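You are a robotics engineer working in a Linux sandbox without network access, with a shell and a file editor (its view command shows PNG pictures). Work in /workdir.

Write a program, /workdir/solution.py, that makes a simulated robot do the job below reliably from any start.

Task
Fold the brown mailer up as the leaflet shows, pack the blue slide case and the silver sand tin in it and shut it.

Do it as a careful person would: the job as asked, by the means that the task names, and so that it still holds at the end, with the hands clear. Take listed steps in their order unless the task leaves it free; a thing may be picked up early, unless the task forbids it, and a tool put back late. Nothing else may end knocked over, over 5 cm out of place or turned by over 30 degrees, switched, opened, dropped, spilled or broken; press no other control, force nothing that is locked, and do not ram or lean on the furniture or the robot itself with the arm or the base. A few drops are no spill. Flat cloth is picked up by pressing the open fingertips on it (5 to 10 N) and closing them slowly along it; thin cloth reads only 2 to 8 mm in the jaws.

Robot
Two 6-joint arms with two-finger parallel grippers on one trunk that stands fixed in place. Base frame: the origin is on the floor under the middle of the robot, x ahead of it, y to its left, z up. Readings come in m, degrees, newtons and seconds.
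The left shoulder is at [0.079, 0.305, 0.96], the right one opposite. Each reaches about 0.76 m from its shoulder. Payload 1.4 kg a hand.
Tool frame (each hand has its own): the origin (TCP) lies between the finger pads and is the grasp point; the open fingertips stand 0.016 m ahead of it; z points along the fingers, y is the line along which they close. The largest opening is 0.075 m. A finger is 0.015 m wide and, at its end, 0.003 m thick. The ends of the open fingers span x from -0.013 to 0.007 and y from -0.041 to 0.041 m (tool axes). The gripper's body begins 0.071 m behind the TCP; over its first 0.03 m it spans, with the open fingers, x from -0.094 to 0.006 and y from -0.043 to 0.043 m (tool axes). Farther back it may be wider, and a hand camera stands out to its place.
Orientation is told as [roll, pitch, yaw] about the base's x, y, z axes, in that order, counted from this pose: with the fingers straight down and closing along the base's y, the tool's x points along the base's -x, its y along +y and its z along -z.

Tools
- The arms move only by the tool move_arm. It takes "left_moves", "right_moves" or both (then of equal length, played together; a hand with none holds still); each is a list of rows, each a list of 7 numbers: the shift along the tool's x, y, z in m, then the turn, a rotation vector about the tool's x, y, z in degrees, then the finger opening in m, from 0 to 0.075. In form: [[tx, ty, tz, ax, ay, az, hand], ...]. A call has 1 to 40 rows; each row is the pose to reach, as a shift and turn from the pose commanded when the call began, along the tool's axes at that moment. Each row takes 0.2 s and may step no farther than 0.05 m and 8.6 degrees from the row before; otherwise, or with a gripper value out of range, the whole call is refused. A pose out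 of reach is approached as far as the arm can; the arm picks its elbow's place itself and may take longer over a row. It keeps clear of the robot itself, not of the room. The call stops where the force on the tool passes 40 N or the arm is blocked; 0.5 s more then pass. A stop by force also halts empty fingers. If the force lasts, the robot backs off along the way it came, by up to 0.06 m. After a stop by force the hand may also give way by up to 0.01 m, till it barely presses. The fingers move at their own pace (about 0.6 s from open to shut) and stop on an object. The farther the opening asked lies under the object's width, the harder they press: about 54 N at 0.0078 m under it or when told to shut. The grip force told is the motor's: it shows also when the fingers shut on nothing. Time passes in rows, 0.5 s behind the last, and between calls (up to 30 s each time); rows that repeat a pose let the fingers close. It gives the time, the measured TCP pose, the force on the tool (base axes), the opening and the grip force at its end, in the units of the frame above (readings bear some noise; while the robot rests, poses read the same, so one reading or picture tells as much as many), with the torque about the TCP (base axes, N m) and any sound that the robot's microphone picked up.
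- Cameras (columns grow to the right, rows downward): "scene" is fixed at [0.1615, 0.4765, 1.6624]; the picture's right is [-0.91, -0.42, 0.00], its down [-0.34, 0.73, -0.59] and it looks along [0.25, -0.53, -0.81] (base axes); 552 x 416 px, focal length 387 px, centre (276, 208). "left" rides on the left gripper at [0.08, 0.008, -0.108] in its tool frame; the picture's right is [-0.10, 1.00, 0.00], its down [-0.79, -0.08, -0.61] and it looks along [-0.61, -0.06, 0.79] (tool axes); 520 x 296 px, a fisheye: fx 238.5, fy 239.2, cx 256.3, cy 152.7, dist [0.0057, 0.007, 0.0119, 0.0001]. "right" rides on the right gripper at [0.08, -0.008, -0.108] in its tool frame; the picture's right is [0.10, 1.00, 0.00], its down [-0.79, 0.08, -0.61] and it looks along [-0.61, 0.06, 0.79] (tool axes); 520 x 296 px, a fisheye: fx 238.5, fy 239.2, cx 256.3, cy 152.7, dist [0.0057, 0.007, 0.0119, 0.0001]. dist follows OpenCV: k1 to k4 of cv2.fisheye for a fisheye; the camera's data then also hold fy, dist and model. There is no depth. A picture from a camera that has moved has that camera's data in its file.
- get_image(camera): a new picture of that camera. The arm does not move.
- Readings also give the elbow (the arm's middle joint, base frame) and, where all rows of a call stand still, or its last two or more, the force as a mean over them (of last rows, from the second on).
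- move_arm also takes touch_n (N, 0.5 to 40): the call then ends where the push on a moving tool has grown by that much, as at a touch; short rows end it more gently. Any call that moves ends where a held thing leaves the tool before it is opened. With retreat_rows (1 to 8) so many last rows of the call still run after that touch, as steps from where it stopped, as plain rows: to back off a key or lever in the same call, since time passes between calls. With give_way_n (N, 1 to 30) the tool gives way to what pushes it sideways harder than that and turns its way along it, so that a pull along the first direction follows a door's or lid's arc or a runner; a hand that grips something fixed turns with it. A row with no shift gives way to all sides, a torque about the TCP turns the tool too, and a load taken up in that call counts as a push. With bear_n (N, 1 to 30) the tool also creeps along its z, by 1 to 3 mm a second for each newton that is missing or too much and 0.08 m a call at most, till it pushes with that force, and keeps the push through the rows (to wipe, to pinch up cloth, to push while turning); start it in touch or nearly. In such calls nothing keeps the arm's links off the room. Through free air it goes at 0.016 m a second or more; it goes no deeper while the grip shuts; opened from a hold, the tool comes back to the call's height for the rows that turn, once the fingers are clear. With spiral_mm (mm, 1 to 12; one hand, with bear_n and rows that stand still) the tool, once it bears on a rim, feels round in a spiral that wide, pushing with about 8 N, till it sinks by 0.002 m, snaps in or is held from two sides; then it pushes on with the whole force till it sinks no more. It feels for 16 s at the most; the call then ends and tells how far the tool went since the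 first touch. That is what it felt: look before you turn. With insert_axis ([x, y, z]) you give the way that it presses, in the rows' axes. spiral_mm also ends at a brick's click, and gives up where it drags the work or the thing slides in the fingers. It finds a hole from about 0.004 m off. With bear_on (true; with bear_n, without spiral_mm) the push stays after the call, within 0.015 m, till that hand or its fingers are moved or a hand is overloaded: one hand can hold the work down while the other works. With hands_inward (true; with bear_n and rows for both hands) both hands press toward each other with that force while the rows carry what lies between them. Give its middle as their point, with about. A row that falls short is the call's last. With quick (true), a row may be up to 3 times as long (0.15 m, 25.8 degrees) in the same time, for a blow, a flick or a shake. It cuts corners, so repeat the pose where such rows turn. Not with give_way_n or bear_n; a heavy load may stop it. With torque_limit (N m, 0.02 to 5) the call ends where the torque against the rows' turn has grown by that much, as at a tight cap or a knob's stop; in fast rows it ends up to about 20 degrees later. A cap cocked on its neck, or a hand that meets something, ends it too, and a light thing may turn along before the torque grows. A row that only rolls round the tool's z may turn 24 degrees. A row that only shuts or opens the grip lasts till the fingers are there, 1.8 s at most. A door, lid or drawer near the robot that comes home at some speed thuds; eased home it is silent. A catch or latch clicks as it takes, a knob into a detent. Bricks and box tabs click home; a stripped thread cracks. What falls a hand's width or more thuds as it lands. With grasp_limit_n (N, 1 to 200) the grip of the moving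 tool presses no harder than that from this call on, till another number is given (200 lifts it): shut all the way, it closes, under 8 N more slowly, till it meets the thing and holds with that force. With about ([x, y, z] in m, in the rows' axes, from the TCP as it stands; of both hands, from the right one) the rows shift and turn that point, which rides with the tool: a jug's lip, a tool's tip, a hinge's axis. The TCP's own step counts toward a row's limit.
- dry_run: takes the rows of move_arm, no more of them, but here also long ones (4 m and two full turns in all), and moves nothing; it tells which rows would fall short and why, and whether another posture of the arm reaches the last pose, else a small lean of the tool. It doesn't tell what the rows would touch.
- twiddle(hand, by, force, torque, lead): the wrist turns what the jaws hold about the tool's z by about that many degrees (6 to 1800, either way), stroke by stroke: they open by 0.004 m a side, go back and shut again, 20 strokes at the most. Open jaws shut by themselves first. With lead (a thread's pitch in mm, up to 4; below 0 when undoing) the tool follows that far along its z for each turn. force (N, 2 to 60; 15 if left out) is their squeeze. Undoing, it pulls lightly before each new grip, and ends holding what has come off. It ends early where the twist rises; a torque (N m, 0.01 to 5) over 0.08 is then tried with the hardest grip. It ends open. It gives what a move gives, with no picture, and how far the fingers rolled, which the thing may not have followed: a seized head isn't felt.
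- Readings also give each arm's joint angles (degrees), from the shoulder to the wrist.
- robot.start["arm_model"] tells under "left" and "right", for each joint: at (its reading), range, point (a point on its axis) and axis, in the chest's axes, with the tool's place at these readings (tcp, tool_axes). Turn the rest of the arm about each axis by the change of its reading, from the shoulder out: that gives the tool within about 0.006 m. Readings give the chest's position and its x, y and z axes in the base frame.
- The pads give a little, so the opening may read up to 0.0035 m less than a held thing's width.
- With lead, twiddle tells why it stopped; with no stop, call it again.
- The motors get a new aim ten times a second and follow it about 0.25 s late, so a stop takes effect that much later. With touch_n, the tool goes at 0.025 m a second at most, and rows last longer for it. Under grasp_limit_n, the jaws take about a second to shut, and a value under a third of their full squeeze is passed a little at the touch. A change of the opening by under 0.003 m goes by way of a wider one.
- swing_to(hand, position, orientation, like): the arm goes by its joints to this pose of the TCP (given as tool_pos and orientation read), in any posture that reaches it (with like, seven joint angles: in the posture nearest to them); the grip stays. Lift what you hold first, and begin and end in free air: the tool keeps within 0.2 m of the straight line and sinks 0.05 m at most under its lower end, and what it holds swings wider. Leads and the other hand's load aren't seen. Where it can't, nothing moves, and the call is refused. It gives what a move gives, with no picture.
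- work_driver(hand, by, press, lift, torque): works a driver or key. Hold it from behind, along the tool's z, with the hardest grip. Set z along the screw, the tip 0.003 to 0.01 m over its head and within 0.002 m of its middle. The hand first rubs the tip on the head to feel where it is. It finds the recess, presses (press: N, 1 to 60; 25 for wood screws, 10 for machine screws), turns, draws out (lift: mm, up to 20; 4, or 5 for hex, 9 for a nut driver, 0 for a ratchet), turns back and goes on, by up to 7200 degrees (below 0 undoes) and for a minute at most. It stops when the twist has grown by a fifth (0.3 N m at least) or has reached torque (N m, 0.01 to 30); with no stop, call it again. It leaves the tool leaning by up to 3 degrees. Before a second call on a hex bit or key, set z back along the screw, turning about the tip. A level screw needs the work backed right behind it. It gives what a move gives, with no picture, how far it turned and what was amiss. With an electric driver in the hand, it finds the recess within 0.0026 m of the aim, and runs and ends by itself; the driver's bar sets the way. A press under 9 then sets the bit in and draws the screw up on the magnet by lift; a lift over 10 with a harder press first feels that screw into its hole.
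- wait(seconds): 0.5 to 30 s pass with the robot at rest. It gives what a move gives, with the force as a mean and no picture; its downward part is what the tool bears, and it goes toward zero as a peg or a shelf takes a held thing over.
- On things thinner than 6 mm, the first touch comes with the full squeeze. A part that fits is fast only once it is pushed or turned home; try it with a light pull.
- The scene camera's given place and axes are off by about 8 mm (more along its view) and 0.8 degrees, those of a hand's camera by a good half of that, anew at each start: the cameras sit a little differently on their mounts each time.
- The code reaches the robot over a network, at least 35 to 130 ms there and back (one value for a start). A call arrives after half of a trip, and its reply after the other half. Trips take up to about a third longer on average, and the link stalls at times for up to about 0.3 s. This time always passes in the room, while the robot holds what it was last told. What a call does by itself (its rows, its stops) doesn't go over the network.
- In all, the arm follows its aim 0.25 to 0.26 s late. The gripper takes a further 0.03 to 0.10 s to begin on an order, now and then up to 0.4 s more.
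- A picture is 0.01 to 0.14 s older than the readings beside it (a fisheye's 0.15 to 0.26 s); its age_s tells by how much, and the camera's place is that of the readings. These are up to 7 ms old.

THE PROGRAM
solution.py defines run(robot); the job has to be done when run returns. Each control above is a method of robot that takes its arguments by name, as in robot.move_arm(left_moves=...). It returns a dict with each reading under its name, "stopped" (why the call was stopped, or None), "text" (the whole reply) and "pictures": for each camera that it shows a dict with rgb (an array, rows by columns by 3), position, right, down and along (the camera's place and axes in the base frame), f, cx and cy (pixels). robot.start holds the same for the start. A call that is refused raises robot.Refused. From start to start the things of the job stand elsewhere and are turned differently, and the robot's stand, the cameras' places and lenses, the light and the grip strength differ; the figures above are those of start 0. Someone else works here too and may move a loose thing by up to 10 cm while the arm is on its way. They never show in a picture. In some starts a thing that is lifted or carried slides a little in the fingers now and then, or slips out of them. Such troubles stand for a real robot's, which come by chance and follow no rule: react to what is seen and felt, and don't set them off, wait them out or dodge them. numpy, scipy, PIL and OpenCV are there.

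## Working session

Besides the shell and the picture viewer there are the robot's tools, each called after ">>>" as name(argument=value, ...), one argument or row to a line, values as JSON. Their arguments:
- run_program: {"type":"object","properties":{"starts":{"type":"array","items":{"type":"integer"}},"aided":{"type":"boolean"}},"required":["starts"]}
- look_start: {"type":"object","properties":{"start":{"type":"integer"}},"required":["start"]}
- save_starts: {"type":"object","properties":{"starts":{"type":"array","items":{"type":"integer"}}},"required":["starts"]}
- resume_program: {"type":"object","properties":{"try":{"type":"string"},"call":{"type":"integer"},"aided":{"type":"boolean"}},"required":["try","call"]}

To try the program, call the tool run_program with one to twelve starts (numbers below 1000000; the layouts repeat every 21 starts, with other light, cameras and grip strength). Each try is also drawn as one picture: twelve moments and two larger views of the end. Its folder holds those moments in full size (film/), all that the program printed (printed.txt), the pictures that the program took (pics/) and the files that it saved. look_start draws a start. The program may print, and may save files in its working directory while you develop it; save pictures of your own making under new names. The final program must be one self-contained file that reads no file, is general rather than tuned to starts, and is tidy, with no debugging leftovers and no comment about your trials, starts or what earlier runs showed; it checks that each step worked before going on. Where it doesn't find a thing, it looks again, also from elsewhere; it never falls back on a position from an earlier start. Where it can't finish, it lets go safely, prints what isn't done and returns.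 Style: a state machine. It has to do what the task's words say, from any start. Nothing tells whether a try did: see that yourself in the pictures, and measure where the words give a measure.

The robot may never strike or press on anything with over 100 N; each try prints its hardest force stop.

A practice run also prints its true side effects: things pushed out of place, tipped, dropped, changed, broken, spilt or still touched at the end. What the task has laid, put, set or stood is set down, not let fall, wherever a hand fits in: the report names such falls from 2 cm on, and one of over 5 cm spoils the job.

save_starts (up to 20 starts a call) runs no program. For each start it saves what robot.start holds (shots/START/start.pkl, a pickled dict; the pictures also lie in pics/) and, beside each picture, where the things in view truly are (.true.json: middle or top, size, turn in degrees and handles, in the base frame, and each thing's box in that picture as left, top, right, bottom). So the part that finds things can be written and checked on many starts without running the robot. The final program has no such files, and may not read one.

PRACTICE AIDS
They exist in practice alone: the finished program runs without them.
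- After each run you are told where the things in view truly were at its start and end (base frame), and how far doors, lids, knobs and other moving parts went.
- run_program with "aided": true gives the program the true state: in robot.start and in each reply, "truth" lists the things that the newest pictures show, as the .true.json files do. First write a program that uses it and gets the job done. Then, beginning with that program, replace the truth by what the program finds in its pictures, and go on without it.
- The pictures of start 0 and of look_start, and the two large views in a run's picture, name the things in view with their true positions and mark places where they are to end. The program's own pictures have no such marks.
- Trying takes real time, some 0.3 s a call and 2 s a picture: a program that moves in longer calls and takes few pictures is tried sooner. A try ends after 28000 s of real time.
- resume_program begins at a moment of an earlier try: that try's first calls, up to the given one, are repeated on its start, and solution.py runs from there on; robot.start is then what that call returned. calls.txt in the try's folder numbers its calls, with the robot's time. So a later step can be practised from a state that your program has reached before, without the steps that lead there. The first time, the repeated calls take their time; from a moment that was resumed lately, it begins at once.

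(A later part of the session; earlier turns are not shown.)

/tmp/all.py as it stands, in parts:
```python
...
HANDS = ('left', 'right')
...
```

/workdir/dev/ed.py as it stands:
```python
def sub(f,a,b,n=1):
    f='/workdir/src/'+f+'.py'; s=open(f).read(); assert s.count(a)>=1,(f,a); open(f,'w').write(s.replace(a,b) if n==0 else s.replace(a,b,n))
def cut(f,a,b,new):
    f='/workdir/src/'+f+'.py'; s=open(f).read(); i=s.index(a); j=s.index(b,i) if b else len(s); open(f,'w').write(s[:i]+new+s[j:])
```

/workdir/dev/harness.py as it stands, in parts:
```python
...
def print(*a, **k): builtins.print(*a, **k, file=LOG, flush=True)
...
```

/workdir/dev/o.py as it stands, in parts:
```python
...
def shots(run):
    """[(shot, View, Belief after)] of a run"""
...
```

```bash
cd /workdir; cat src/i_lid.py
```

```text
    # ------------------------------------------------------------ lid
    def lean(self):
        return self.mailer.angles['back'] + self.mailer.angles['lid'] - 90

    def leaning(self, lean):
        """The angle of the lid's crease with which it leans so far from upright."""
        return lean + 90 - self.mailer.angles['back']

    def lid_guesses(self):
        return [{'lid': self.leaning(lean), 'tuck': tuck} for lean, tuck in LID_STATES]

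    def fold_wing(self, side):
        """One hand pinches the lid while the other sweeps a wing nearly flat onto it, so that it springs back to square."""
        holder, hand, name = HANDS[side < 0], HANDS[side > 0], 'wing' + '-+'[side > 0]
        upto, self.guesses = 158 + 4 * self.tries['fold_wing', side], [{name: angle} for angle in (0, 30, 60, 90)]

        def grasp():
            return self.spot('lid', -48 * side, 200)[0], rotv([1, 0, 0], self.lean()) @ aim(90 - 90 * side, 45, 180)

        def axes(angle):
            return aim(90 + side * np.interp(angle, [0, 160], [78, 35]), 55, 180)

        def at(angle):
            point, normal = self.spot(name, 121 * side, 178, 0, **{name: angle})
            force = normal * np.clip(28 + 0.5 * angle, 0, max(1.7 * angle, 0)) / 44
            return self.bear(hand, point, normal, axes(angle), force), self.way(holder, held, R, -force - UP)

        def sweep(angles, **options):
            ways = [at(angle) for angle in angles]
            self.move({hand: [way[0] for way in ways], holder: [way[1] for way in ways]}, step=15, **options)

        held, R = grasp()
        self.fly(holder, self.way(holder, held + [-85 * side, 3, 32], R, grip=OPEN))
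        self.see(holder)
        self.fly(hand, self.way(hand, self.spot(name, 140 * side, 182, -28)[0], axes(0), grip=0))
        self.see(hand)
        held, R = grasp()
        self.go(holder, self.way(holder, held + [-22 * side, 3, 28], R), self.way(holder, held, R), step=20)
        self.go(holder, *[self.way(holder, held, R, grip=w) for w in (45, 25, 12, 0)], hold=3, loose=True)
        self.say('pinched', holder)
        self.go(hand, self.way(hand, self.spot(name, 121 * side, 178, -16)[0], axes(0)), step=15)
        for part in (range(0, 61, 10), range(70, 121, 10), range(130, upto, 8)):
            sweep(part)
            self.say('sweep', hand, holder)
        sweep([upto], hold=8)
        self.say('swept', hand, holder)
        sweep([145, 130, 115, 100, 85])
        self.go(hand, self.way(hand, self.spot(name, 130 * side, 178, -30, **{name: 85})[0], axes(85)), hold=1)
        self.let_go(holder, (-22 * side, 3, 28), 50)
        self.go(holder, self.way(holder, held + [-85 * side, 3, 32], R))
        self.unsure(3, 2, lid=(0, 3), tuck=(12, 5), **{name: (95, 8)})
        self.see(hand, [{name: 95}, {name: 0}])
        self.see(holder)
        self.guesses = []

    def hold_wall(self, side, force=13.0):
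        """Press a side wall down, near its front end; returns what makes the command that also withstands a push."""
        hand, place, at = HANDS[side > 0], np.array([87 * side, -22, 66]), np.array([-4.0, 0, 16])
        R = max((aim(90 + 90 * side + turn, 42, 0) for turn in (0, -10, 10, -20, 20)), key=lambda R: min(self.posture(hand, place, R)[1], 12))
        self.fly(hand, self.way(hand, place + [25 * side, 0, 29], R, grip=0, at=at))
        self.see(hand)
        self.settle(hand, place + 5 * UP, R, at=at, step=15)
        self.go(hand, self.way(hand, place, R, at=at), self.way(hand, place, R, -force * UP, at=at), step=5)
        self.say('holding', hand, at=at)
        return lambda push: self.way(hand, place, R, -force * UP - push * [0.6, 0.6, 0], at=at)

    def bend_tuck(self, side=1):
        hand, self.guesses = HANDS[side > 0], [{'tuck': 15}, {'tuck': 45}]

        def at(tuck, lid=0.0, back=0.0, grip=None):
            lid += self.mailer.angles['lid']
            R = rotv([1, 0, 0], self.mailer.angles['back'] - 90 + lid + tuck) @ aim(90 + 90 * side, 45, 180)
            push = np.clip(2.6 * (tuck - 15), 0, 43 + 0.78 * tuck) / 105
            return self.way(hand, self.spot('tuck', 42 * side, 246, tuck=tuck, lid=lid)[0] - back * R[:, 2], R, (0, push, 0), grip)

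        self.hold_wall(-side)
        self.fly(hand, at(self.mailer.angles['tuck'], back=70, grip=OPEN))
        self.see(hand)
        start = self.mailer.angles['tuck']
        self.go(hand, at(start), step=20)
        self.go(hand, *[at(start, grip=w) for w in (45, 25, 12, 0)], hold=3, loose=True)
        self.say('pinched', hand)
        self.go(hand, *[at(a, -a / 9) for a in range(25, 91, 8)], turn=5, hold=5)
        self.say('bent', hand)
        self.go(hand, *[at(a, -a / 18) for a in range(80, 44, -9)], turn=5)
        R = self.pose(hand)[1]
        self.let_go(hand, -65 * R[:, 2], 20)
        self.unsure(1.5, 1, lid=(0, 3), tuck=(45, 8))
        self.see(hand, self.guesses)
        self.lift(OTHER[hand], 25)
        for hand in HANDS:
            self.rest(hand)

    def reopen(self, side=1):
        """Swing a half-shut lid back by its tuck's edge, so far that it comes to stand about upright."""
        hand, hinge, self.guesses = HANDS[side > 0], self.spot('lid', 20 * side, 117)[0], self.lid_guesses()

        def edge():
            _, y, z = self.spot('tuck', 0, 279.5)[0] - hinge
            return np.degrees(np.arctan2(-y, z)), np.hypot(y, z)

        def at(angle, radius, push=0.0):
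            turn = rotv([1, 0, 0], angle)
            return self.way(hand, hinge + radius * turn[:, 2], aim(90 + 45 * side, np.clip(angle + 10, 25, 58), -90 * side), push * turn[:, 1], 0)

        self.hold_wall(-side)
        self.fly(hand, at(min(edge()[0] + 16, 80), 175))
        self.see(hand)
        angle, radius = edge()
        first, last, radius = min(angle + 16, 80), angle - self.lean() - 16, min(radius - 24, 125)
        self.go(hand, at(first, 175), at(first, radius), step=15)
        self.go(hand, *[at(a, radius, 1.0 * (a < angle - 10)) for a in np.linspace(first, last, 14)], step=15, hold=10)
        self.say('reopened', hand)
        self.go(hand, *[at(a, radius) for a in np.linspace(last, 50, 9)], at(50, 175), step=15)
        self.lift(OTHER[hand], 25)
        self.inspect()

    def close(self, side=1):
        """The open fingers straddle the crease between lid and tuck, bend the tuck in behind the front wall and bring the lid down."""
        hand, holder, rest = HANDS[side > 0], HANDS[side < 0], dict(self.mailer.angles)
        x, corner, shift = -40 * side, np.array([7.0, 0, 16]), np.zeros(3)
        self.guesses = self.lid_guesses()
        brace = self.hold_wall(-side, 17)

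        def axes(roll):
            return rotv([1, 0, 0], roll) @ aim(90 + 90 * side, 40, 180)

        def straddle(lean, tuck, gap=0.0):
            """Place, axes, force and opening with one fingertip on the tuck and the other on the lid, or behind it."""
            lid = self.leaning(lean)
            (on_lid, inward), (on_tuck, normal) = (self.spot(name, x, y, -gap, lid=lid, tuck=tuck) for name, y in (('lid', 190), ('tuck', 254)))
            for roll in max(lean + tuck / 2 - 90, np.interp(lean, [5, 32], [5, -25])) + np.arange(0, 26, 5):
                back = rotv([1, 0, 0], roll) @ [0, 1, 0]
                opening = np.clip((on_lid - on_tuck) @ inward / min(back @ inward, -0.05), 25, OPEN)
                if self.posture(hand, on_tuck + back * opening / 2, axes(roll), corner)[1] > 4:
                    break
            moments = [np.clip(2.6 * (angle - rest[name]), 0, 44 + 0.8 * angle) for name, angle in (('lid', lid), ('tuck', tuck))]
            push = moments[1] / 32
            force = push * normal + inward * (moments[0] - push * (32 + 104.7 * np.cos(np.radians(tuck)))) / 95
            return on_tuck + back * opening / 2, axes(roll), 0.5 * force * (gap == 0), opening

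        def on_lid(lean, roll, opening, force):
            point, inward = self.spot('lid', x, 188, 0, lid=self.leaning(lean))
            return point - rotv([1, 0, 0], roll) @ [0, opening / 2, 0], axes(roll), force * inward, opening

        def play(steps, **options):
            self.move({hand: [self.way(hand, place + shift, *step, at=corner) for place, *step in steps],
                       holder: [brace(step[2]) for step in steps]}, loose=True, **options)

        self.fly(hand, self.way(hand, *straddle(self.lean(), rest['tuck'], 28), at=corner))
        self.see(hand)
        start, rest = np.array([self.lean(), self.mailer.angles['tuck']]), dict(self.mailer.angles)
        self.go(hand, self.way(hand, *straddle(*start, 5), at=corner), step=10)
        stops = np.maximum(start, [start, (28, 78), (36, 92), (42, 104), (47, 112), (54, 114), (61, 114), (68, 112)])
        for a, b in zip(stops, stops[1:]):
            play([straddle(*stop) for stop in np.linspace(a, b, int(np.abs(b - a).max() / 3.5) + 2)[1:]], hold=1)
            shift = np.clip(shift + 0.7 * (straddle(*b)[0] - self.pose(hand, corner)[0]), [0, -10, -10], [0, 6, 10])
            self.say('close %s miss %s shift %s' % (b, self.pose(hand, corner)[0] - straddle(*b)[0], shift), hand, at=corner)
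        play([on_lid(*stop) for stop in ((74, 20, 38, 1.5), (80, 6, 42, 2), (86, -6, 50, 2), (90, -12, 56, 2.5))], step=5, turn=4, hold=8)
        self.wait(8)
        self.say('pressed', hand, holder, at=corner)
        self.lift(hand, 70)
        self.lift(holder, 70)
        self.check_lid()

    def press_lid(self):
        """Push a lid home whose tuck is in, and hold it there while its crease takes a set."""
        hand, R, level = 'right', aim(180, 20, 180), self.leaning(90)
        self.fly(hand, self.way(hand, self.spot('lid', 0, 195, -30)[0], R, grip=0))
        self.go(hand, *[self.way(hand, self.spot('lid', 0, 195, 0, lid=lid)[0], R, -force * UP)
                        for lid, force in ((self.mailer.angles['lid'], 0), (level, 2), (level, 5))], step=5)
        self.wait(25)
        self.lift(hand, 70)
        self.check_lid()

    def check_lid(self):
        """Look at the lid from both sides, from where its edge stands against the table."""
        self.guesses, views = self.lid_guesses(), []
        self.unsure(1.5, 1, back=(88, 2), lid=(92, 6), tuck=(88, 4))
        for hand in HANDS:
            self.rest(hand)
        for hand in HANDS:
            side = -SIDE[hand]
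            self.fly(hand, self.way(hand, (145 * side, -15, 80), aim(90 + 90 * side, 35, 180), grip=OPEN))
            views.append(self.picture(hand))
            self.rest(hand)
        if self.recognise(views, self.guesses) < 0.5:
            raise Trouble('the lid is not in sight')
        self.shut = self.lean() > 87 - 1.5 * self.tries['press_lid', ] and self.mailer.angles['tuck'] > 75
        self.say('end lean %.0f %s' % (self.lean(), {k: (round(self.mailer.angles[k]), self.robot.ang.get(k)) for k in ('back', 'lid', 'tuck')}))
```

```bash
cd /workdir; grep -n "CHECKPOINT" runs/063_start15/log.txt | cut -c1-80 | tail -12; awk '/CHECKPOINT .*bend_tuck/{f=1} f' runs/063_start15/log.txt | cut -c1-190
```

```text
116:CHECKPOINT 202build_side_-1 call 202 t=410 cpu=23 wall=688
140:CHECKPOINT 247pack_silversandtin call 247 t=517 cpu=28 wall=974
148:CHECKPOINT 266pack_blueslidecase call 266 t=551 cpu=29 wall=1011
156:CHECKPOINT 283fold_wing_1 call 283 t=582 cpu=30 wall=1043
166:CHECKPOINT 301fold_wing_-1 call 301 t=611 cpu=31 wall=1089
176:CHECKPOINT 319bend_tuck call 319 t=641 cpu=33 wall=1141
183:CHECKPOINT 337close call 337 t=684 cpu=34 wall=1205
199:CHECKPOINT 373close call 373 t=777 cpu=42 wall=1357
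212:CHECKPOINT 404press_lid call 404 t=858 cpu=49 wall=1466
214:CHECKPOINT 418press_lid call 418 t=923 cpu=55 wall=1536
216:CHECKPOINT 432done call 432 t=987 cpu=61 wall=1593
218:CHECKPOINT work call 432 t=987 cpu=61 wall=1593
CHECKPOINT 319bend_tuck call 319 t=641 cpu=33 wall=1141
321 look left 0.84 box err 4 8 0.2 
323 holding L[-88.7 -24.2  62.7] F[ -0.8  -0.1 -11.9] w0.0 | box err 4 8 0.2 
325 look right 0.62 box err 4 8 0.1 
327 pinched R[ 43.   73.5 191.7] F[-0.1 -0.  -0.2] w2.2 | box err 4 8 0.1 
328 bent R[ 41.8  69.4 171.2] F[ 1.3 -0.9  0.8] w2.2 | box err 4 7 -0.9 lid=-9 tuck=88
332 look right 0.78 box err 3 7 -1.0 lid=-1(+1~1) tuck=45(-2~1)
CHECKPOINT 337close call 337 t=684 cpu=34 wall=1205
339 look left 0.86 box err 4 7 -1.0 
342 holding L[-88.6 -26.   62.2] F[ -1.2  -0.1 -15.6] w0.0 | box err 4 7 -1.0 
344 look right 0.77 box err 4 6 -1.1 
346 close [28. 78.] miss [-2.3 -0.7  3.5] shift [ 0.   0.5 -2.5] R[-42.3   3.6 143.8] F[ 0.   0.8 -2.6] w50.0 | box err 4 6 -1.1 back=90 lid=26 tuck=78
   SOUND 347 ['stopped in row 6 (right hand): the held thing left the tool; the commanded pose is now the measured one']
348 close [36. 92.] miss [-4.9  5.1 -1.4] shift [ 0.  -3.1 -1.5] R[-44.9   2.2 125.3] F[ 1.8  1.  -0.3] w47.5 | box err 6 2 1.9 lid=34 tuck=100 top-=95 i-=86
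349 close [ 42. 104.] miss [-4.1  2.6 -1.2] shift [ 0.  -4.9 -0.7] R[-44.1  -4.  116. ] F[2.7 0.5 1.6] w41.8 | box err 6 2 1.9 lid=41 tuck=108
350 close [ 47. 112.] miss [-3.7  6.1  2.2] shift [ 0.  -9.2 -2.2] R[-43.7  -2.9 112.3] F[ 3.1 -1.2  2.8] w38.8 | box err 6 2 1.9 tuck=119
351 close [ 54. 114.] miss [-5.4 10.2  6.9] shift [  0. -10.  -7.] R[-45.4  -3.4 107.9] F[ 5.6 -5.5  6.3] w38.2 | box err 6 2 1.9 tuck=126
352 close [ 61. 114.] miss [-6.4 15.2 11.5] shift [  0. -10. -10.] R[-46.4  -2.3 103. ] F[ 6.7 -9.1  6.5] w38.4 | box err 6 2 1.9 tuck=132
353 close [ 68. 112.] miss [-7.5 20.4 17.9] shift [  0. -10. -10.] R[-47.5  -0.4  99.5] F[  9.  -14.3   8. ] w38.6 | box err 6 2 1.9 tuck=137
355 pressed R[-55.1   8.4  76.6] F[ 0.9 -7.7 -3.7] w56.0 L[-80.2 -29.3  67.7] F[ -2.4   0.3 -14.2] w0.0 | box err 7 2 1.9 lid=44 w-=97
   SOUND 357 ['stopped in row 3 (right hand): the held thing left the tool; the commanded pose is now the measured one']
357 TROUBLE the robot stopped: stopped in row 3 (right hand): the held thing left the tool; the commanded pose is now the measured one | box err 7 3 1.9 lid=10 tuck=110 w-=93
close: the robot stopped: stopped in row 3 (right hand): the held thing left the tool; the commanded pose is now the measured one
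CHECKPOINT 373close call 373 t=777 cpu=42 wall=1357
375 look left 0.47 box err 3 4 0.7 back=91(-8~0) lid=19(+9~0) tuck=76(-21~3)
378 holding L[-88.1 -24.9  62.1] F[ -1.6  -0.4 -15.3] w0.0 | box err 3 4 0.7 
380 look right 0.56 box err 3 4 0.7 back=91(-8~0) lid=19(+9~0) tuck=76(-21~3)
382 close [28. 78.] miss [ 0.6  2.1 -0.3] shift [ 0.  -1.5  0.2] R[-39.4   6.3 139.9] F[ 0.1 -0.3 -1.3] w49.4 | box err 3 4 0.7 lid=26 tuck=88
383 close [36. 92.] miss [ 0.1  0.5 -1.1] shift [ 0.  -1.8  1. ] R[-39.9  -2.5 125.6] F[ 0.3  0.8 -0. ] w47.0 | box err 3 4 0.7 lid=34 tuck=102
384 close [ 42. 104.] miss [0.4 1.7 1.6] shift [ 0.  -3.  -0.1] R[-39.6  -4.9 118.9] F[ 0.   0.8 -1.2] w41.9 | box err 3 4 0.7 lid=37 tuck=112
385 close [ 47. 112.] miss [-0.1  1.6  2.2] shift [ 0.  -4.2 -1.7] R[-40.1  -7.4 112.3] F[-0.3  1.  -1.7] w38.1 | box err 3 4 0.7 lid=42 tuck=119
386 close [ 54. 114.] miss [-0.3  1.1  1.2] shift [ 0.  -4.9 -2.5] R[-40.3 -12.5 102.1] F[ 0.5  0.4 -0.7] w37.8 | box err 3 4 0.7 lid=50
387 close [ 61. 114.] miss [-1.1  1.5  3.7] shift [ 0.  -6.  -5.1] R[-41.1 -16.   95.2] F[-0.9  1.6 -2.8] w37.8 | box err 3 4 0.7 lid=54 tuck=121
388 close [ 68. 112.] miss [-1.4  1.8  3.4] shift [ 0.  -7.3 -7.5] R[-41.4 -19.1  85.1] F[-1.1  2.1 -3.3] w38.2 | box err 3 4 0.7 lid=62
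390 pressed R[-42.3 -36.4  66. ] F[ 0.  -1.6 -3.3] w55.3 L[-80.5 -24.8  68.6] F[ -0.9  -0.1 -14.9] w0.0 | box err 3 4 0.7 lid=91 tuck=88
404 end lean 83 {'back': (89, 91.2), 'lid': (84, 81.7), 'tuck': (88, 96.9)} | box err 3 7 -0.3 top-=93
CHECKPOINT 404press_lid call 404 t=858 cpu=49 wall=1466
418 end lean 82 {'back': (89, 91.2), 'lid': (83, 80.1), 'tuck': (88, 98.0)} | box err 3 7 -0.6 
CHECKPOINT 418press_lid call 418 t=923 cpu=55 wall=1536
432 end lean 87 {'back': (91, 91.2), 'lid': (87, 86.2), 'tuck': (88, 93.3)} | box err 3 7 -0.9 
CHECKPOINT 432done call 432 t=987 cpu=61 wall=1593
The mailer is folded up, packed and shut.
CHECKPOINT work call 432 t=987 cpu=61 wall=1593
```

```bash
cd /workdir; awk '/CHECKPOINT .*close/{f=1} f' runs/063_start29/log.txt | cut -c1-190; echo; grep -B12 -A22 "^289 TROUBLE" runs/063_start38/log.txt | cut -c1-190; echo;  grep -B8 -A8 "^42 TROUBLE" runs/063_start31/log.txt | cut -c1-190; echo;  grep -B8 -A8 "^62 TROUBLE" runs/063_start29/log.txt | cut -c1-190
```

```text
CHECKPOINT 375close call 375 t=771 cpu=39 wall=1280
377 look left 0.56 box err -1 8 -1.2 back=84(+6~0) lid=0(-6~1)
380 holding L[-87.6 -26.2  61.9] F[ -2.4  -0.2 -15.1] w0.0 | box err -1 8 -1.2 
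382 look right 0.64 box err -1 8 -1.1 back=84(+6~0) lid=0(-6~1)
384 close [28. 78.] miss [-1.8  1.7  4. ] shift [ 0.  -1.2 -2.8] R[-41.8  -1.6 144.6] F[-0.5  0.2 -3.3] w49.9 | box err -1 8 -1.1 back=91 lid=19 tuck=86
385 close [36. 92.] miss [-1.5 -1.8 -1. ] shift [ 0.   0.1 -2. ] R[-41.5 -12.2 126.1] F[ 0.1  1.6 -2.2] w46.8 | box err -1 8 -1.1 lid=32 tuck=100
386 close [ 42. 104.] miss [-1.2 -2.5 -1.9] shift [ 0.   1.8 -0.7] R[-41.2 -16.6 115.8] F[ 0.4  2.1 -1.3] w42.1 | box err -1 8 -1.1 lid=40 tuck=111
387 close [ 47. 112.] miss [-1.4  4.5  1.1] shift [ 0.  -1.3 -1.5] R[-41.4 -12.1 111.6] F[ 0.5  1.2 -1.2] w38.4 | box err -1 8 -1.1 lid=38 tuck=126
388 close [ 54. 114.] miss [-2.9  7.4  4.7] shift [ 0.  -6.5 -4.8] R[-42.9 -13.7 106.1] F[ 0.7  0.  -0.9] w38.4 | box err -1 8 -1.1 lid=40 tuck=131
389 close [ 61. 114.] miss [-3.2  4.6  5.3] shift [ 0.  -9.7 -8.5] R[-43.2 -20.4  97.3] F[-0.3  0.6 -2.2] w38.4 | box err -1 8 -1.1 lid=48
390 close [ 68. 112.] miss [-3.4  2.5  5.4] shift [  0. -10. -10.] R[-43.4 -25.9  87.6] F[-1.6  2.  -4.6] w38.7 | box err -1 8 -1.1 lid=56
392 pressed R[-42.6 -45.6  66.1] F[-1.2 -1.7 -5.9] w55.9 L[-81.  -24.4  69.1] F[ -0.3  -0.3 -15.6] w0.0 | box err -1 8 -1.1 front=84 lid=91 tuck=88
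406 TROUBLE the lid is not in sight | box err 1 8 -1.1 
close: the lid is not in sight
CHECKPOINT 414press_lid call 414 t=879 cpu=53 wall=1423
428 end lean 89 {'back': (89, 91.2), 'lid': (90, 91.3), 'tuck': (88, 88.1)} | box err -1 1 -0.3 
CHECKPOINT 428done call 428 t=944 cpu=60 wall=1492
The mailer is folded up, packed and shut.
CHECKPOINT work call 428 t=944 cpu=60 wall=1492

264 slid L[-86.8  -3.4   9.2] F[-0.2 -0.2  1.1] w12.7 | box err -3 4 0.5 top-=76 i-=103
266 slid L[-87.1  -1.9  10.4] F[ 0.2 -0.2 -0. ] w12.7 | box err -3 4 0.5 top-=78 i-=101
268 slid L[-87.5  -1.8   9.9] F[ 0.4 -0.3  0.7] w12.7 | box err -3 4 0.5 
271 free L[-86.2 -25.4  95.2] F[-0.  -0.3  1.3] w33.9 | box err -2 4 0.5 
   SOUND 274 ['heard: click, click']
274 press L[-81.8  -2.4  66.2] F[-0.   0.1 -6.9] w0.0 | box err -3 5 0.3 top-=90 i-=90
276 look left 0.88 box err -4 5 0.6 
CHECKPOINT 282pack_silversandtin call 282 t=539 cpu=29 wall=1034
284 look right 0.00 box err -4 5 0.6 
286 look right 0.00 box err -4 5 0.6 
288 took R[399.1   2.7   3.4] F[-0.4 -1.2  2.9] w52.8 | box err -4 5 0.6 
   SOUND 289 ['stopped in row 9 (right hand): the held thing left the tool; the commanded pose is now the measured one']
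289 TROUBLE the robot stopped: stopped in row 9 (right hand): the held thing left the tool; the commanded pose is now the measured one | box err -4 5 0.6 
pack: the robot stopped: stopped in row 9 (right hand): the held thing left the tool; the commanded pose is now the measured one
CHECKPOINT 301pack_silversandtin call 301 t=586 cpu=31 wall=1077
303 look right 0.92 box err -3 6 0.6 
305 look right 0.96 box err -3 6 0.5 
307 look right 0.77 box err -3 6 0.5 
309 took R[378.4  -5.2   4.6] F[ 0.4  1.2 -2.9] w53.1 | box err -3 6 0.5 
310 carried R[24.1  2.1 26.3] F[ 0.2 -0.8  2.3] w53.1 | box err -3 6 0.5 
313 down R[24.4  3.6  7.1] F[-0.1  0.8 -1.6] w53.1 | box err -3 6 0.5 
317 look right 0.82 box err -3 6 -0.6 
317 inside 0.58 [24.   4.2  0. ] | box err -3 6 -0.6 
CHECKPOINT 319pack_blueslidecase call 319 t=618 cpu=32 wall=1112
321 look left 0.86 box err -2 5 -0.5 
323 look left 0.88 box err -2 5 -0.5 
326 took L[-402.7   -5.7    3.6] F[ 0.   0.2 -0.1] w36.2 | box err -2 5 -0.5 
327 carried L[-30.3   2.9  28.3] F[ 0.1 -0.1 -0.2] w36.5 | box err -2 5 -0.5 
329 down L[-30.3   4.    7. ] F[ 0.2  1.1 -2.9] w36.5 | box err -2 5 -0.5 
333 look left 0.84 box err -3 5 -0.1 
333 inside 0.67 [-30.   4.   0.] | box err -3 5 -0.1 
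CHECKPOINT 335fold_wing_1 call 335 t=648 cpu=33 wall=1148
337 look left 0.87 box err -3 5 -0.2 
339 look right 0.91 box err -3 5 -0.1 
341 pinched L[-48.2  69.9 146.1] F[-0.1  0.1  0.1] w1.9 | box err -2 4 0.9 tuck=3

26 look right 0.84 box err -3 1 0.7 
28 look right 0.86 box err -3 1 0.7 
30 look right 0.83 box err -3 1 0.7 
CHECKPOINT 33lay_out call 33 t=66 cpu=7 wall=94
35 look left 0.61 box err -3 1 0.7 
37 look left 0.65 box err -3 1 0.7 
41 took L[-208.8  261.3    5.1] F[ 0.1  0.3 -0.4] w36.6 | box err -3 1 0.7 
   SOUND 42 ['stopped in row 8 (left hand): the held thing left the tool; the commanded pose is now the measured one']
42 TROUBLE the robot stopped: stopped in row 8 (left hand): the held thing left the tool; the commanded pose is now the measured one | box err -3 1 0.7 
lay_out: the robot stopped: stopped in row 8 (left hand): the held thing left the tool; the commanded pose is now the measured one
CHECKPOINT 56lay_out call 56 t=120 cpu=9 wall=147
58 look left 0.91 box err -4 0 0.8 
60 look left 0.97 box err -3 1 0.8 
62 look left 0.74 box err -4 0 0.8 
64 took L[-211.9  254.7    5. ] F[-0.2 -0.1 -0.7] w36.4 | box err -4 0 0.8 
65 carried L[-516.4  194.7   19.9] F[-0.1 -0.2 -0.7] w36.4 | box err -4 0 0.8 
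67 down L[-516.9  194.4    4.6] F[-0.1 -0.2 -3.4] w36.4 | box err -4 0 0.8 

39 drawn L[-217.1  136.8   19.7] F[-0.6 -5.  -2.6] w0.3 | box err -1 1 -0.7 
43 look left 0.97 box err -1 1 -0.7 
45 look left 0.88 box err -1 1 -0.7 
47 look left 0.97 box err -1 1 -0.7 
52 took L[-215.   143.8    4.7] F[-0.1  0.   0.7] w36.4 | box err -1 1 -0.7 
53 carried L[-341.6   17.7   19.7] F[-0.1  0.2 -0.1] w36.4 | box err -1 1 -0.7 
55 down L[-342.2   18.4    3.3] F[-0.   0.  -1.3] w36.4 | box err -1 1 -0.7 
61 look right 0.99 box err -1 1 -0.6 
62 TROUBLE the right arm does not reach [169. 265.  14.] | box err -1 1 -0.6 
lay_out: the right arm does not reach [169. 265.  14.]
CHECKPOINT 74lay_out call 74 t=153 cpu=9 wall=187
76 look right 0.99 box err -0 1 -0.7 
79 nipped R[167.  257.1  12.7] F[-0.1  0.7 -0.5] w52.8 | box err -0 1 -0.7 
80 drawn R[222.  148.9  11.6] F[-0.   0.  -0.4] w52.8 | box err -0 1 -0.7 
84 look right 0.93 box err -1 1 -0.7 
86 look right 0.98 box err -1 1 -0.6 
88 look right 0.90 box err -1 1 -0.6 
```

```bash
cd /workdir; cat > /tmp/t.py <<'E'
import pickle,glob,re
for d in sorted(glob.glob('runs/06[0-3]_start*')):
    log=open(d+'/log.txt').read()
    m=re.search(r'CHECKPOINT \d+close call (\d+)',log)
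    if not m: continue
    n=int(m[1]); S=pickle.load(open(d+'/shots.pkl','rb'))
    s=[s for s in S if n<s['n']<n+10]
    if not s: continue
    a=s[-1]['ang']
    L=log[m.start():]
    print(d[5:],' '.join('%s=%.0f'%(k,a.get(k,-1)) for k in ('wing+','wing-','back','front','lid','tuck','outer+','outer-','top+','top-','inner+','inner-')), '| y miss',[round(float(x.split()[1])) for x in re.findall(r'close \[.*?\] miss \[(.*?)\]',L)[:7]])
E
python3 /tmp/t.py; sed -n 1,60p src/b_model.py
```

```text
061_start10 wing+=94 wing-=94 back=84 front=90 lid=0 tuck=45 outer+=90 outer-=90 top+=92 top-=87 inner+=88 inner-=92 | y miss [2, -3, -3, -3, -3, 0, 6]
061_start13 wing+=92 wing-=94 back=84 front=90 lid=-1 tuck=45 outer+=90 outer-=90 top+=89 top-=82 inner+=91 inner-=97 | y miss [3, -4, -4, -5, 0, 4, 4]
061_start14 wing+=93 wing-=94 back=83 front=90 lid=-1 tuck=45 outer+=90 outer-=90 top+=82 top-=83 inner+=97 inner-=96 | y miss [2, -3, 0, -3, 1, 4, 3]
061_start15 wing+=94 wing-=90 back=84 front=90 lid=-1 tuck=45 outer+=90 outer-=90 top+=88 top-=85 inner+=92 inner-=94 | y miss []
061_start2 wing+=94 wing-=92 back=83 front=90 lid=-1 tuck=44 outer+=90 outer-=90 top+=85 top-=84 inner+=94 inner-=95 | y miss [2, -2, -1, -7, 13, 6, 1]
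061_start3 wing+=93 wing-=94 back=84 front=90 lid=-1 tuck=46 outer+=90 outer-=90 top+=88 top-=87 inner+=91 inner-=92 | y miss [3, -2, -6, -4, 0, 5, 6]
061_start6 wing+=93 wing-=94 back=84 front=90 lid=-1 tuck=45 outer+=90 outer-=90 top+=87 top-=84 inner+=92 inner-=95 | y miss [2, -2, -5, -3, -3, -2, 8]
062_start1 wing+=95 wing-=94 back=84 front=89 lid=-1 tuck=45 outer+=90 outer-=90 top+=88 top-=87 inner+=92 inner-=92 | y miss [1, -3, -4, -3, 0, 1, 2]
062_start11 wing+=94 wing-=94 back=84 front=90 lid=-1 tuck=45 outer+=90 outer-=90 top+=89 top-=85 inner+=90 inner-=95 | y miss [1, -2, -3, 1, 4, 4, 4]
062_start12 wing+=95 wing-=92 back=84 front=89 lid=-0 tuck=45 outer+=90 outer-=90 top+=86 top-=89 inner+=93 inner-=90 | y miss [2, -1, -4, -2, 0, 0, 1]
062_start15 wing+=94 wing-=91 back=84 front=89 lid=-1 tuck=45 outer+=90 outer-=90 top+=89 top-=88 inner+=90 inner-=92 | y miss [0, -8, -5, -2, 14, 11, 7]
062_start16 wing+=96 wing-=94 back=84 front=90 lid=-1 tuck=46 outer+=90 outer-=90 top+=90 top-=89 inner+=89 inner-=90 | y miss [2, -1, -2, -1, 2, 2, 2]
062_start17 wing+=95 wing-=94 back=84 front=90 lid=-1 tuck=45 outer+=90 outer-=90 top+=88 top-=86 inner+=91 inner-=93 | y miss [-1, 0, 2, 2, 2, 4, 2]
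062_start19 wing+=94 wing-=94 back=84 front=89 lid=-1 tuck=45 outer+=90 outer-=90 top+=85 top-=86 inner+=94 inner-=93 | y miss [2, -4, -4, -2, 0, 1, 2]
062_start2 wing+=95 wing-=92 back=83 front=89 lid=-1 tuck=45 outer+=90 outer-=90 top+=87 top-=84 inner+=93 inner-=95 | y miss [1, -3, -4, -3, 0, 1, 2]
062_start4 wing+=94 wing-=95 back=84 front=90 lid=-1 tuck=45 outer+=90 outer-=90 top+=90 top-=86 inner+=89 inner-=93 | y miss [2, -2, 0, 0, 1, 1, 1]
062_start5 wing+=94 wing-=94 back=83 front=90 lid=-1 tuck=45 outer+=90 outer-=90 top+=87 top-=82 inner+=92 inner-=97 | y miss [2, -3, -6, -1, 0, 4, 8]
062_start7 wing+=93 wing-=93 back=84 front=90 lid=-1 tuck=45 outer+=90 outer-=90 top+=90 top-=87 inner+=89 inner-=92 | y miss [1, -3, -4, 0, 3, 3, 3]
063_start12 wing+=94 wing-=94 back=84 front=90 lid=-1 tuck=46 outer+=90 outer-=90 top+=86 top-=85 inner+=93 inner-=94 | y miss [2, -3, -3, 0, 7, 5, 4]
063_start15 wing+=94 wing-=93 back=83 front=89 lid=-1 tuck=45 outer+=90 outer-=90 top+=86 top-=83 inner+=94 inner-=96 | y miss [-1, 5, 3, 6, 10, 15, 20]
063_start21 wing+=101 wing-=91 back=83 front=90 lid=-1 tuck=45 outer+=90 outer-=90 top+=86 top-=84 inner+=93 inner-=96 | y miss [1, -4, -4, -2, 0, 0, 2]
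063_start24 wing+=95 wing-=94 back=84 front=90 lid=-1 tuck=47 outer+=90 outer-=90 top+=90 top-=89 inner+=89 inner-=90 | y miss [0, -2, -3, 4, 4, 3, 3]
063_start29 wing+=95 wing-=93 back=84 front=90 lid=0 tuck=46 outer+=90 outer-=90 top+=88 top-=87 inner+=91 inner-=92 | y miss [2, -2, -2, 4, 7, 5, 2]
063_start30 wing+=94 wing-=94 back=84 front=90 lid=-1 tuck=45 outer+=90 outer-=90 top+=88 top-=85 inner+=91 inner-=94 | y miss [-2, -5, -3, 8, 7, 4, 3]
063_start31 wing+=94 wing-=92 back=84 front=90 lid=-1 tuck=45 outer+=90 outer-=90 top+=88 top-=87 inner+=91 inner-=93 | y miss [-1, -7, -7, -7, -5, -4, -2]
063_start38 wing+=92 wing-=94 back=84 front=90 lid=-1 tuck=45 outer+=90 outer-=90 top+=90 top-=89 inner+=90 inner-=91 | y miss [-1, -2, -2, 3, 6, 4, 4]
063_start39 wing+=94 wing-=93 back=83 front=90 lid=-1 tuck=45 outer+=90 outer-=90 top+=85 top-=83 inner+=94 inner-=96 | y miss [-2, -4, -1, 3, 5, 5, 4]
063_start8 wing+=94 wing-=95 back=84 front=90 lid=-1 tuck=45 outer+=90 outer-=90 top+=88 top-=88 inner+=91 inner-=91 | y miss [3, -2, -2, -2, 0, 3, 3]
# ---------------------------------------------------------------- the mailer
# Box frame, mm: origin under the middle of the base, x along its long side, y toward the lid, z up.
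CARD = 3.0


def flip(points, sx=1, sy=1):
    return [(sx * x, sy * y) for x, y in points]


def symmetric(half):
    return half + flip(half, -1)[::-1]


def make_panels():
    """name -> (parent, point on the crease, direction away from the crease, outline), all as laid flat."""
    notch = [(10.5 * np.sin(a), -117.3 + 10.5 * np.cos(a)) for a in np.radians([22, 56, 90])]
    corner = [(51.5 + 22 * np.cos(a), 257.5 + 22 * np.sin(a)) for a in np.radians([0, 30, 60, 90])]
    ear = [(85, 57.5), (131, 57.5), (135.5, 62), (135.5, 99.5), (110, 114), (85, 115)]
    wing = [(77, 119.5), (84, 120), (95, 124), (105, 130.5), (120, 148), (131.5, 163), (131.5, 195), (79, 215), (77, 215)]
    inner = [(158, 52), (219.5, 48.5), (219.5, 38), (222.5, 37), (222.5, 20), (219.5, 19)]
    panels = {
        'base': (None, (0, 0), (0, 0), symmetric([(88.3, -54.1), (88.3, 54.1)])),
        'front': ('base', (0, -54.1), (0, -1), symmetric(notch + [(85, -117.3), (85, -54.1)])),
        'back': ('base', (0, 54.1), (0, 1), symmetric([(85, 54.1), (85, 117)])),
        'lid': ('back', (0, 117), (0, 1), symmetric([(77, 117), (77, 215), (78.5, 215.5), (78.5, 221.7)])),
        'tuck': ('lid', (0, 221.7), (0, 1), symmetric([(73.5, 221.7)] + corner)),
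    }
    for s, k in ((1, '+'), (-1, '-')):
        panels['wing' + k] = ('lid', (77 * s, 0), (s, 0), flip(wing, s))
        panels['front_ear' + k] = ('front', (85 * s, 0), (s, 0), flip(ear, s, -1))
        panels['back_ear' + k] = ('back', (85 * s, 0), (s, 0), flip(ear, s))
        panels['outer' + k] = ('base', (88.3 * s, 0), (s, 0), flip([(88.3, -55.5), (151.4, -55.5), (151.4, 55.5), (88.3, 55.5)], s))
        panels['top' + k] = ('outer' + k, (151.4 * s, 0), (s, 0), flip([(151.4, -52), (158, -52), (158, 52), (151.4, 52)], s))
        panels['inner' + k] = ('top' + k, (158 * s, 0), (s, 0), flip(inner + flip(inner, 1, -1)[::-1], s))
    return {n: (parent, np.array([*at, CARD / 2]), np.array([*out, 0.0]), np.array(outline, float))
            for n, (parent, at, out, outline) in panels.items()}


PANELS = make_panels()
CREASES = [n for n in PANELS if n != 'base']


def fold(angles):
    """name -> (R, t) that takes a panel's flat coordinates to the box frame."""
    poses = {'base': (np.eye(3), np.zeros(3))}
    for name in CREASES:
        parent, at, out, _ = PANELS[name]
        R = rotv([out[1], -out[0], 0], angles.get(name, 0.0))
        Rp, tp = poses[parent]
        poses[name] = (Rp @ R, Rp @ (at - R @ at) + tp)
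    return poses


def on_panel(angles, name, x, y, z=CARD / 2):
    R, t = fold(angles)[name]
    return R @ [x, y, z] + t
```

```bash
cd /workdir; cat > /tmp/e.py <<'E'
exec(open('/workdir/dev/ed.py').read())
sub('i_lid','''"""Press a side wall down, near its front end; returns what makes the command that also withstands a push."""
        hand, place, at = HANDS[side > 0], np.array([87 * side, -22, 66])''','''"""Press a side wall down, ahead of where the lid's wing passes; returns what makes the command that also withstands a push."""
        hand, place, at = HANDS[side > 0], np.array([87 * side, -43, 66])''')
E
python3 /tmp/e.py; cat dev/dryall.py | head -60; timeout 550 python3 dev/dryall.py 'range(0,20,4)' '[1]' 2>&1 | cut -c1-600
```

```text
exec(open('/workdir/dev/o.py').read())
L=pickle.load(open('/workdir/dev/layouts.pkl','rb'))
class D2(Dry):
    width=2.; log=None
    def spy(s,*a,**k): return True
    def overlook(s,h):
        Dry.overlook(s,h); s.view=View(s.robot.start['pictures']['scene'])
    def opening(s,h): return max(s.command[h][2],s.width) if hasattr(s,'command') else OPEN
    def take(s,name,tilts):
        s.width=SIZE[name][1]; r=Dry.take(s,name,tilts)
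        if r is None: s.width=2.
        s.log.append('%s%s'%(name[0],'-' if r is None else '(%s,%d,%d)'%(r[0][0],*r[1:]))); return r
    def bring(s,*a): Dry.bring(s,*a); s.width=2.
    def seat(s,side): s.width=8.; Dry.seat(s,side); s.width=2.
    def recognise(s,*a): return 1.
    def force(s,*a,**k): return np.array([0,0,-7.])
    def find_inside(s,n,first='right'): s.overlook(first); s.rest(first); s.packed[n]=24; s.others.pop(n,None); return True
    def say(s,t,*a,**k):
        if t.startswith('spots'): s.log.append(re.sub("'left': |'right': |spots| ",'',t))
    def move(s,ways,*a,**k):
        Dry.move(s,ways,*a,**k); d=cdist(*[s.limbs(h,inverse(h,*s.command[h][:2])[0]) for h in HANDS]).min()-2*LIMB
        if d<s.arms[0]: s.arms=(round(d),)
    arms=(999,)

    def half(s): s.unsure(lid=(s.leaning(48),2),tuck=(55,2))
    def draw_near(s,n): s.log.append('draw'); Dry.draw_near(s,n)
STEPS='lay_out lay_out lay_out scoop_tuck raise_walls turn_box build_side:1 build_side:-1 pack:TIN pack:CASE fold_wing:1 fold_wing:-1 bend_tuck close press_lid half reopen'
def one(k,seed,steps=STEPS):
    l=L[k]; j=D2(*l['brown mailer'],seed); j.table=l['table']; j.others['leaflet']=l['leaflet']; j.foot=l['leaflet'][:,0].min(); j.log=[]
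    for n in SIZE: j.lay(n,l[n])
    out=[]; j.laid_out()
    for st in steps.split():
        f,*a=st.split(':'); j.worst=(99,); j.arms=(999,); j.tries[(f,*map(eval,a))]+=1
        try:
            if f=='unhold': j.lift('left'); j.rest('right'); j.rest('left')
            else: getattr(j,f)(*map(eval,a))
            if j.worst[0]<1: out.append('%s %s'%(st,j.worst))
            if j.arms[0]<45: out.append('%s arms %s'%(st,j.arms[0]))
        except Trouble as e: out.append('%s FAIL %s'%(st,e)); break
    print(k,seed,j.path[-1] if j.path is not None else '',*j.log,'|',*out,flush=True); return j
if __name__=='__main__':
    for k in eval(sys.argv[1]):
        for seed in eval(sys.argv[2]): one(k,seed*100+k if seed else 0,*sys.argv[3:])
0 100 [ 440.   50. -180.] b(l,14,20) {(-112,-82),(35,250)} s(r,-27,32) b(l,0,32) | build_side:-1 arms 41
4 104 [440. -50.   0.] b(l,-36,0) {(-106,174),(112,-82)} {(-35,250),(35,-88)} s(r,-21,32) b(l,0,32) | build_side:-1 arms 42
8 108 [440. -50.   0.] b- draw b(l,-70,20) s- draw s- draw s- draw s- draw | lay_out FAIL the silver sand tin is out of reach
12 112 [404.  50. 180.] s(r,10,0) {(112,-82),(-35,250)} s(r,-16,32) b(l,80,32) | build_side:-1 arms 43
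16 116 [440. -50.   0.] s(r,18,0) {(-35,250),(-112,-82)} s(r,-16,32) b(l,34,32) | build_side:-1 arms 44
```

```bash
cd /workdir; cp -r src dev/src_064; ./mk work
```

```text
(no output)
```

>>> run_program(
  starts=[34,35,43,44,45,46,48,49,51,53,54,57],
  aided=true,
)

```text
start 34: the program ran to its end; ended at 351 s after 129 calls; force stops 0; side effects: none; picture: runs/065_start34/film.png
truly, at the start (base frame, m): brown mailer middle [0.376, -0.113, 0.741], turned -78.0 degrees; blue slide case middle [0.445, 0.155, 0.749], turned -163.0 degrees; brown mailer inside top [0.38, -0.112, 0.743], turned -78.0 degrees; silver sand tin middle [0.474, -0.366, 0.749], turned 21.0 degrees; brown mailer left front ear middle [0.27, -0.025, 0.741], turned to -0.0 degrees (shut 90.0, open 0.0); brown mailer left wall top middle [0.343, 0.038, 0.741], turned to 0.0 degrees (shut 90.0, open 0.0); brown mailer left outer wall middle [0.35, 0.004, 0.741], turned to -0.0 degrees (shut 90.0, open 0.0); brown mailer left inner wall middle [0.335, 0.071, 0.741], turned to 0.0 degrees (shut 90.0, open 0.0); brown mailer front wall middle [0.292, -0.131, 0.741], turned to 0.0 degrees (shut 90.0, open 0.0); brown mailer left back ear middle [0.435, 0.011, 0.741], turned to 0.0 degrees (shut 90.0, open 0.0); brown mailer back wall middle [0.459, -0.095, 0.741], turned to -0.0 degrees (shut 90.0, open 0.0); brown mailer left lid wing middle [0.52, 0.021, 0.741], turned to 0.0 degrees (shut 90.0, open 0.0); brown mailer right front ear middle [0.317, -0.237, 0.741], turned to -0.0 degrees (shut 90.0, open 0.0); brown mailer right outer wall middle [0.401, -0.23, 0.741], turned to -0.0 degrees (shut 90.0, open 0.0); brown mailer lid middle [0.541, -0.077,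 0.741], turned to -0.0 degrees (shut 90.0, open 0.0); brown mailer right back ear middle [0.481, -0.201, 0.741], turned to 0.0 degrees (shut 90.0, open 0.0)
truly, at the end (base frame, m): brown mailer middle [0.376, -0.113, 0.741], turned -78.0 degrees; blue slide case middle [0.406, 0.397, 0.749], turned 180.0 degrees; brown mailer inside top [0.38, -0.112, 0.743], turned -78.0 degrees; silver sand tin middle [0.474, -0.366, 0.749], turned 21.0 degrees; brown mailer right inner wall middle [0.416, -0.298, 0.741], turned to 0.0 degrees (shut 90.0, open 0.0); brown mailer right front ear middle [0.317, -0.237, 0.741], turned to -0.0 degrees (shut 90.0, open 0.0); brown mailer right wall top middle [0.409, -0.265, 0.741], turned to 0.0 degrees (shut 90.0, open 0.0); brown mailer right outer wall middle [0.401, -0.23, 0.741], turned to -0.0 degrees (shut 90.0, open 0.0); brown mailer right back ear middle [0.481, -0.201, 0.741], turned to 0.0 degrees (shut 90.0, open 0.0); brown mailer front wall middle [0.292, -0.131, 0.741], turned to 0.0 degrees (shut 90.0, open 0.0); brown mailer left inner wall middle [0.335, 0.071, 0.741], turned to 0.0 degrees (shut 90.0, open 0.0); brown mailer right lid wing middle [0.563, -0.175, 0.741], turned to 0.0 degrees (shut 90.0, open 0.0); brown mailer back wall middle [0.459, -0.095, 0.741], turned to -0.0 degrees (shut 90.0, open 0.0); brown mailer left wall top middle [0.343, 0.038, 0.741], turned to 0.0 degrees (shut 90.0, open 0.0); brown mailer left front ear middle [0.27, -0.025, 0.741], turned to -0.0 degrees (shut 90.0, open 0.0)
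truly, parts that move: brown mailer left front ear turns from 90 (shut) to 0 (open) degrees: -0 at the start, -0 to -0 on the way, -0 at the end; brown mailer left wall top turns from 90 (shut) to 0 (open) degrees: 0 at the start, 0 to 0 on the way, 0 at the end; brown mailer left outer wall turns from 90 (shut) to 0 (open) degrees: -0 at the start, -0 to -0 on the way, -0 at the end; brown mailer left inner wall turns from 90 (shut) to 0 (open) degrees: 0 at the start, 0 to 0 on the way, 0 at the end; brown mailer front wall turns from 90 (shut) to 0 (open) degrees: 0 at the start, 0 to 0 on the way, 0 at the end; brown mailer left back ear turns from 90 (shut) to 0 (open) degrees: 0 at the start, 0 to 0 on the way, 0 at the end; brown mailer back wall turns from 90 (shut) to 0 (open) degrees: -0 at the start, -0 to -0 on the way, -0 at the end; brown mailer left lid wing turns from 90 (shut) to 0 (open) degrees: 0 at the start, 0 to 0 on the way, 0 at the end
END 129 False {('lay_out',): 10, ('recover',): 10}

start 35: the program ran to its end; ended at 796 s after 364 calls; force stops 0; side effects: none; picture: runs/065_start35/film.png
truly, at the start (base frame, m): brown mailer middle [0.417, -0.004, 0.741], turned -84.0 degrees; blue slide case middle [0.497, 0.274, 0.749], turned 174.0 degrees; brown mailer inside top [0.421, -0.004, 0.743], turned -84.0 degrees; silver sand tin middle [0.624, -0.222, 0.749], turned -44.0 degrees; brown mailer left front ear middle [0.322, 0.095, 0.741], turned to -0.0 degrees (shut 90.0, open 0.0); brown mailer front wall middle [0.332, -0.014, 0.741], turned to 0.0 degrees (shut 90.0, open 0.0); brown mailer left outer wall middle [0.404, 0.115, 0.741], turned to -0.0 degrees (shut 90.0, open 0.0); brown mailer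 left wall top middle [0.4, 0.15, 0.741], turned to 0.0 degrees (shut 90.0, open 0.0); brown mailer left inner wall middle [0.397, 0.184, 0.741], turned to 0.0 degrees (shut 90.0, open 0.0); brown mailer left back ear middle [0.489, 0.113, 0.741], turned to 0.0 degrees (shut 90.0, open 0.0); brown mailer right front ear middle [0.345, -0.122, 0.741], turned to -0.0 degrees (shut 90.0, open 0.0); brown mailer back wall middle [0.502, 0.005, 0.741], turned to -0.0 degrees (shut 90.0, open 0.0); brown mailer right outer wall middle [0.43, -0.124, 0.741], turned to -0.0 degrees (shut 90.0, open 0.0); brown mailer right inner wall middle [0.437, -0.192, 0.741], turned to 0.0 degrees (shut 90.0, open 0.0); brown mailer right wall top middle [0.434, -0.158, 0.741], turned to 0.0 degrees (shut 90.0, open 0.0); brown mailer left lid wing middle [0.575, 0.114, 0.741], turned to 0.0 degrees (shut 90.0, open 0.0)
truly, at the end (base frame, m): brown mailer middle [0.405, -0.004, 0.741], turned -91.0 degrees; brown mailer right wall top middle [0.404, -0.089, 0.805], turned to 86.6 degrees (shut 90.0, open 0.0); brown mailer left wall top middle [0.406, 0.081, 0.805], turned to 84.7 degrees (shut 90.0, open 0.0); brown mailer right outer wall middle [0.404, -0.093, 0.773], turned to 89.6 degrees (shut 90.0, open 0.0); brown mailer left outer wall middle [0.406, 0.084, 0.773], turned to 89.6 degrees (shut 90.0, open 0.0); brown mailer right inner wall middle [0.404, -0.086, 0.774], turned to 92.7 degrees (shut 90.0, open 0.0); brown mailer left inner wall middle [0.406, 0.077, 0.774], turned to 94.7 degrees (shut 90.0, open 0.0); brown mailer lid middle [0.405, -0.004, 0.802], turned to 91.2 degrees (shut 90.0, open 0.0); brown mailer front wall middle [0.351, -0.003, 0.773], turned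 to 89.1 degrees (shut 90.0, open 0.0)
truly, parts that move: brown mailer left front ear turns from 90 (shut) to 0 (open) degrees: -0 at the start, -32.1 to 157.8 on the way, 89.5 at the end; brown mailer front wall turns from 90 (shut) to 0 (open) degrees: 0 at the start, 0 to 149.4 on the way, 89.1 at the end; brown mailer left outer wall turns from 90 (shut) to 0 (open) degrees: -0 at the start, -2.6 to 90.4 on the way, 89.6 at the end; brown mailer left wall top turns from 90 (shut) to 0 (open) degrees: 0 at the start, -0.2 to 89.9 on the way, 84.7 at the end; brown mailer left inner wall turns from 90 (shut) to 0 (open) degrees: 0 at the start, -0.1 to 110.2 on the way, 94.7 at the end; brown mailer left back ear turns from 90 (shut) to 0 (open) degrees: 0 at the start, -4 to 145.5 on the way, 89.5 at the end; brown mailer right front ear turns from 90 (shut) to 0 (open) degrees: -0 at the start, -32.1 to 158.6 on the way, 89.5 at the end; brown mailer back wall turns from 90 (shut) to 0 (open) degrees: -0 at the start, -0.1 to 137.4 on the way, 91.2 at the end
END 364 True {('lay_out',): 2}

start 43: the program ran to its end; ended at 776 s after 361 calls; force stops 0; side effects: none; picture: runs/065_start43/film.png
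truly, at the start (base frame, m): brown mailer middle [0.365, 0.031, 0.741], turned 136.0 degrees; blue slide case middle [0.492, 0.424, 0.749], turned 76.0 degrees; brown mailer inside top [0.362, 0.028, 0.743], turned 136.0 degrees; silver sand tin middle [0.287, -0.224, 0.749], turned -34.0 degrees; brown mailer left lid wing middle [0.318, -0.16, 0.741], turned to 0.0 degrees (shut 90.0, open 0.0); brown mailer left back ear middle [0.384, -0.105, 0.741], turned to 0.0 degrees (shut 90.0, open 0.0); brown mailer lid middle [0.247, -0.09, 0.741], turned to -0.0 degrees (shut 90.0, open 0.0); brown mailer back wall middle [0.305, -0.03, 0.741], turned to -0.0 degrees (shut 90.0, open 0.0); brown mailer tuck flap middle [0.191, -0.148, 0.741], turned to -0.0 degrees (shut 90.0, open 0.0); brown mailer left outer wall middle [0.451, -0.053, 0.741], turned to -0.0 degrees (shut 90.0, open 0.0); brown mailer left wall top middle [0.476, -0.077, 0.741], turned to 0.0 degrees (shut 90.0, open 0.0); brown mailer right lid wing middle [0.175, -0.021, 0.741], turned to 0.0 degrees (shut 90.0, open 0.0); brown mailer right wall top middle [0.254, 0.139, 0.741], turned to 0.0 degrees (shut 90.0, open 0.0); brown mailer right outer wall middle [0.279, 0.115, 0.741], turned to -0.0 degrees (shut 90.0, open 0.0); brown mailer right inner wall middle [0.23, 0.163, 0.741], turned to 0.0 degrees (shut 90.0, open 0.0); brown mailer right front ear middle [0.346, 0.167, 0.741], turned to -0.0 degrees (shut 90.0, open 0.0)
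truly, at the end (base frame, m): brown mailer middle [0.392, -0.001, 0.741], turned -91.0 degrees; brown mailer right wall top middle [0.39, -0.086, 0.804], turned to 91.1 degrees (shut 90.0, open 0.0); brown mailer left wall top middle [0.394, 0.084, 0.805], turned to 86.5 degrees (shut 90.0, open 0.0); brown mailer right outer wall middle [0.39, -0.09, 0.773], turned to 89.6 degrees (shut 90.0, open 0.0); brown mailer right inner wall middle [0.39, -0.083, 0.773], turned to 88.3 degrees (shut 90.0, open 0.0); brown mailer left outer wall middle [0.394, 0.087, 0.773], turned to 89.6 degrees (shut 90.0, open 0.0); brown mailer right lid wing middle [0.392, -0.076, 0.779], turned to 94.7 degrees (shut 90.0, open 0.0); brown mailer left inner wall middle [0.394, 0.08, 0.774], turned to 92.9 degrees (shut 90.0, open 0.0); brown mailer lid middle [0.392, -0.001, 0.802], turned to 91.3 degrees (shut 90.0, open 0.0); brown mailer front wall middle [0.338, 0.0, 0.773], turned to 89.1 degrees (shut 90.0, open 0.0)
truly, parts that move: brown mailer left lid wing turns from 90 (shut) to 0 (open) degrees: 0 at the start, -7.1 to 170.2 on the way, 93.4 at the end; brown mailer left back ear turns from 90 (shut) to 0 (open) degrees: 0 at the start, -3.9 to 143.7 on the way, 89.5 at the end; brown mailer lid turns from 90 (shut) to 0 (open) degrees: -0 at the start, -7.9 to 91.4 on the way, 91.3 at the end; brown mailer back wall turns from 90 (shut) to 0 (open) degrees: -0 at the start, -0.1 to 137.4 on the way, 91.2 at the end; brown mailer tuck flap turns from 90 (shut) to 0 (open) degrees: -0 at the start, -0 to 126 on the way, 88.2 at the end; brown mailer left outer wall turns from 90 (shut) to 0 (open) degrees: -0 at the start, -3.1 to 90.4 on the way, 89.6 at the end; brown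 mailer left wall top turns from 90 (shut) to 0 (open) degrees: 0 at the start, -0.2 to 92.7 on the way, 86.5 at the end; brown mailer right lid wing turns from 90 (shut) to 0 (open) degrees: 0 at the start, 0 to 172 on the way, 94.7 at the end
END 361 True {('lay_out',): 2}

start 44: the program ran to its end; ended at 762 s after 363 calls; force stops 0; side effects: none; picture: runs/065_start44/film.png
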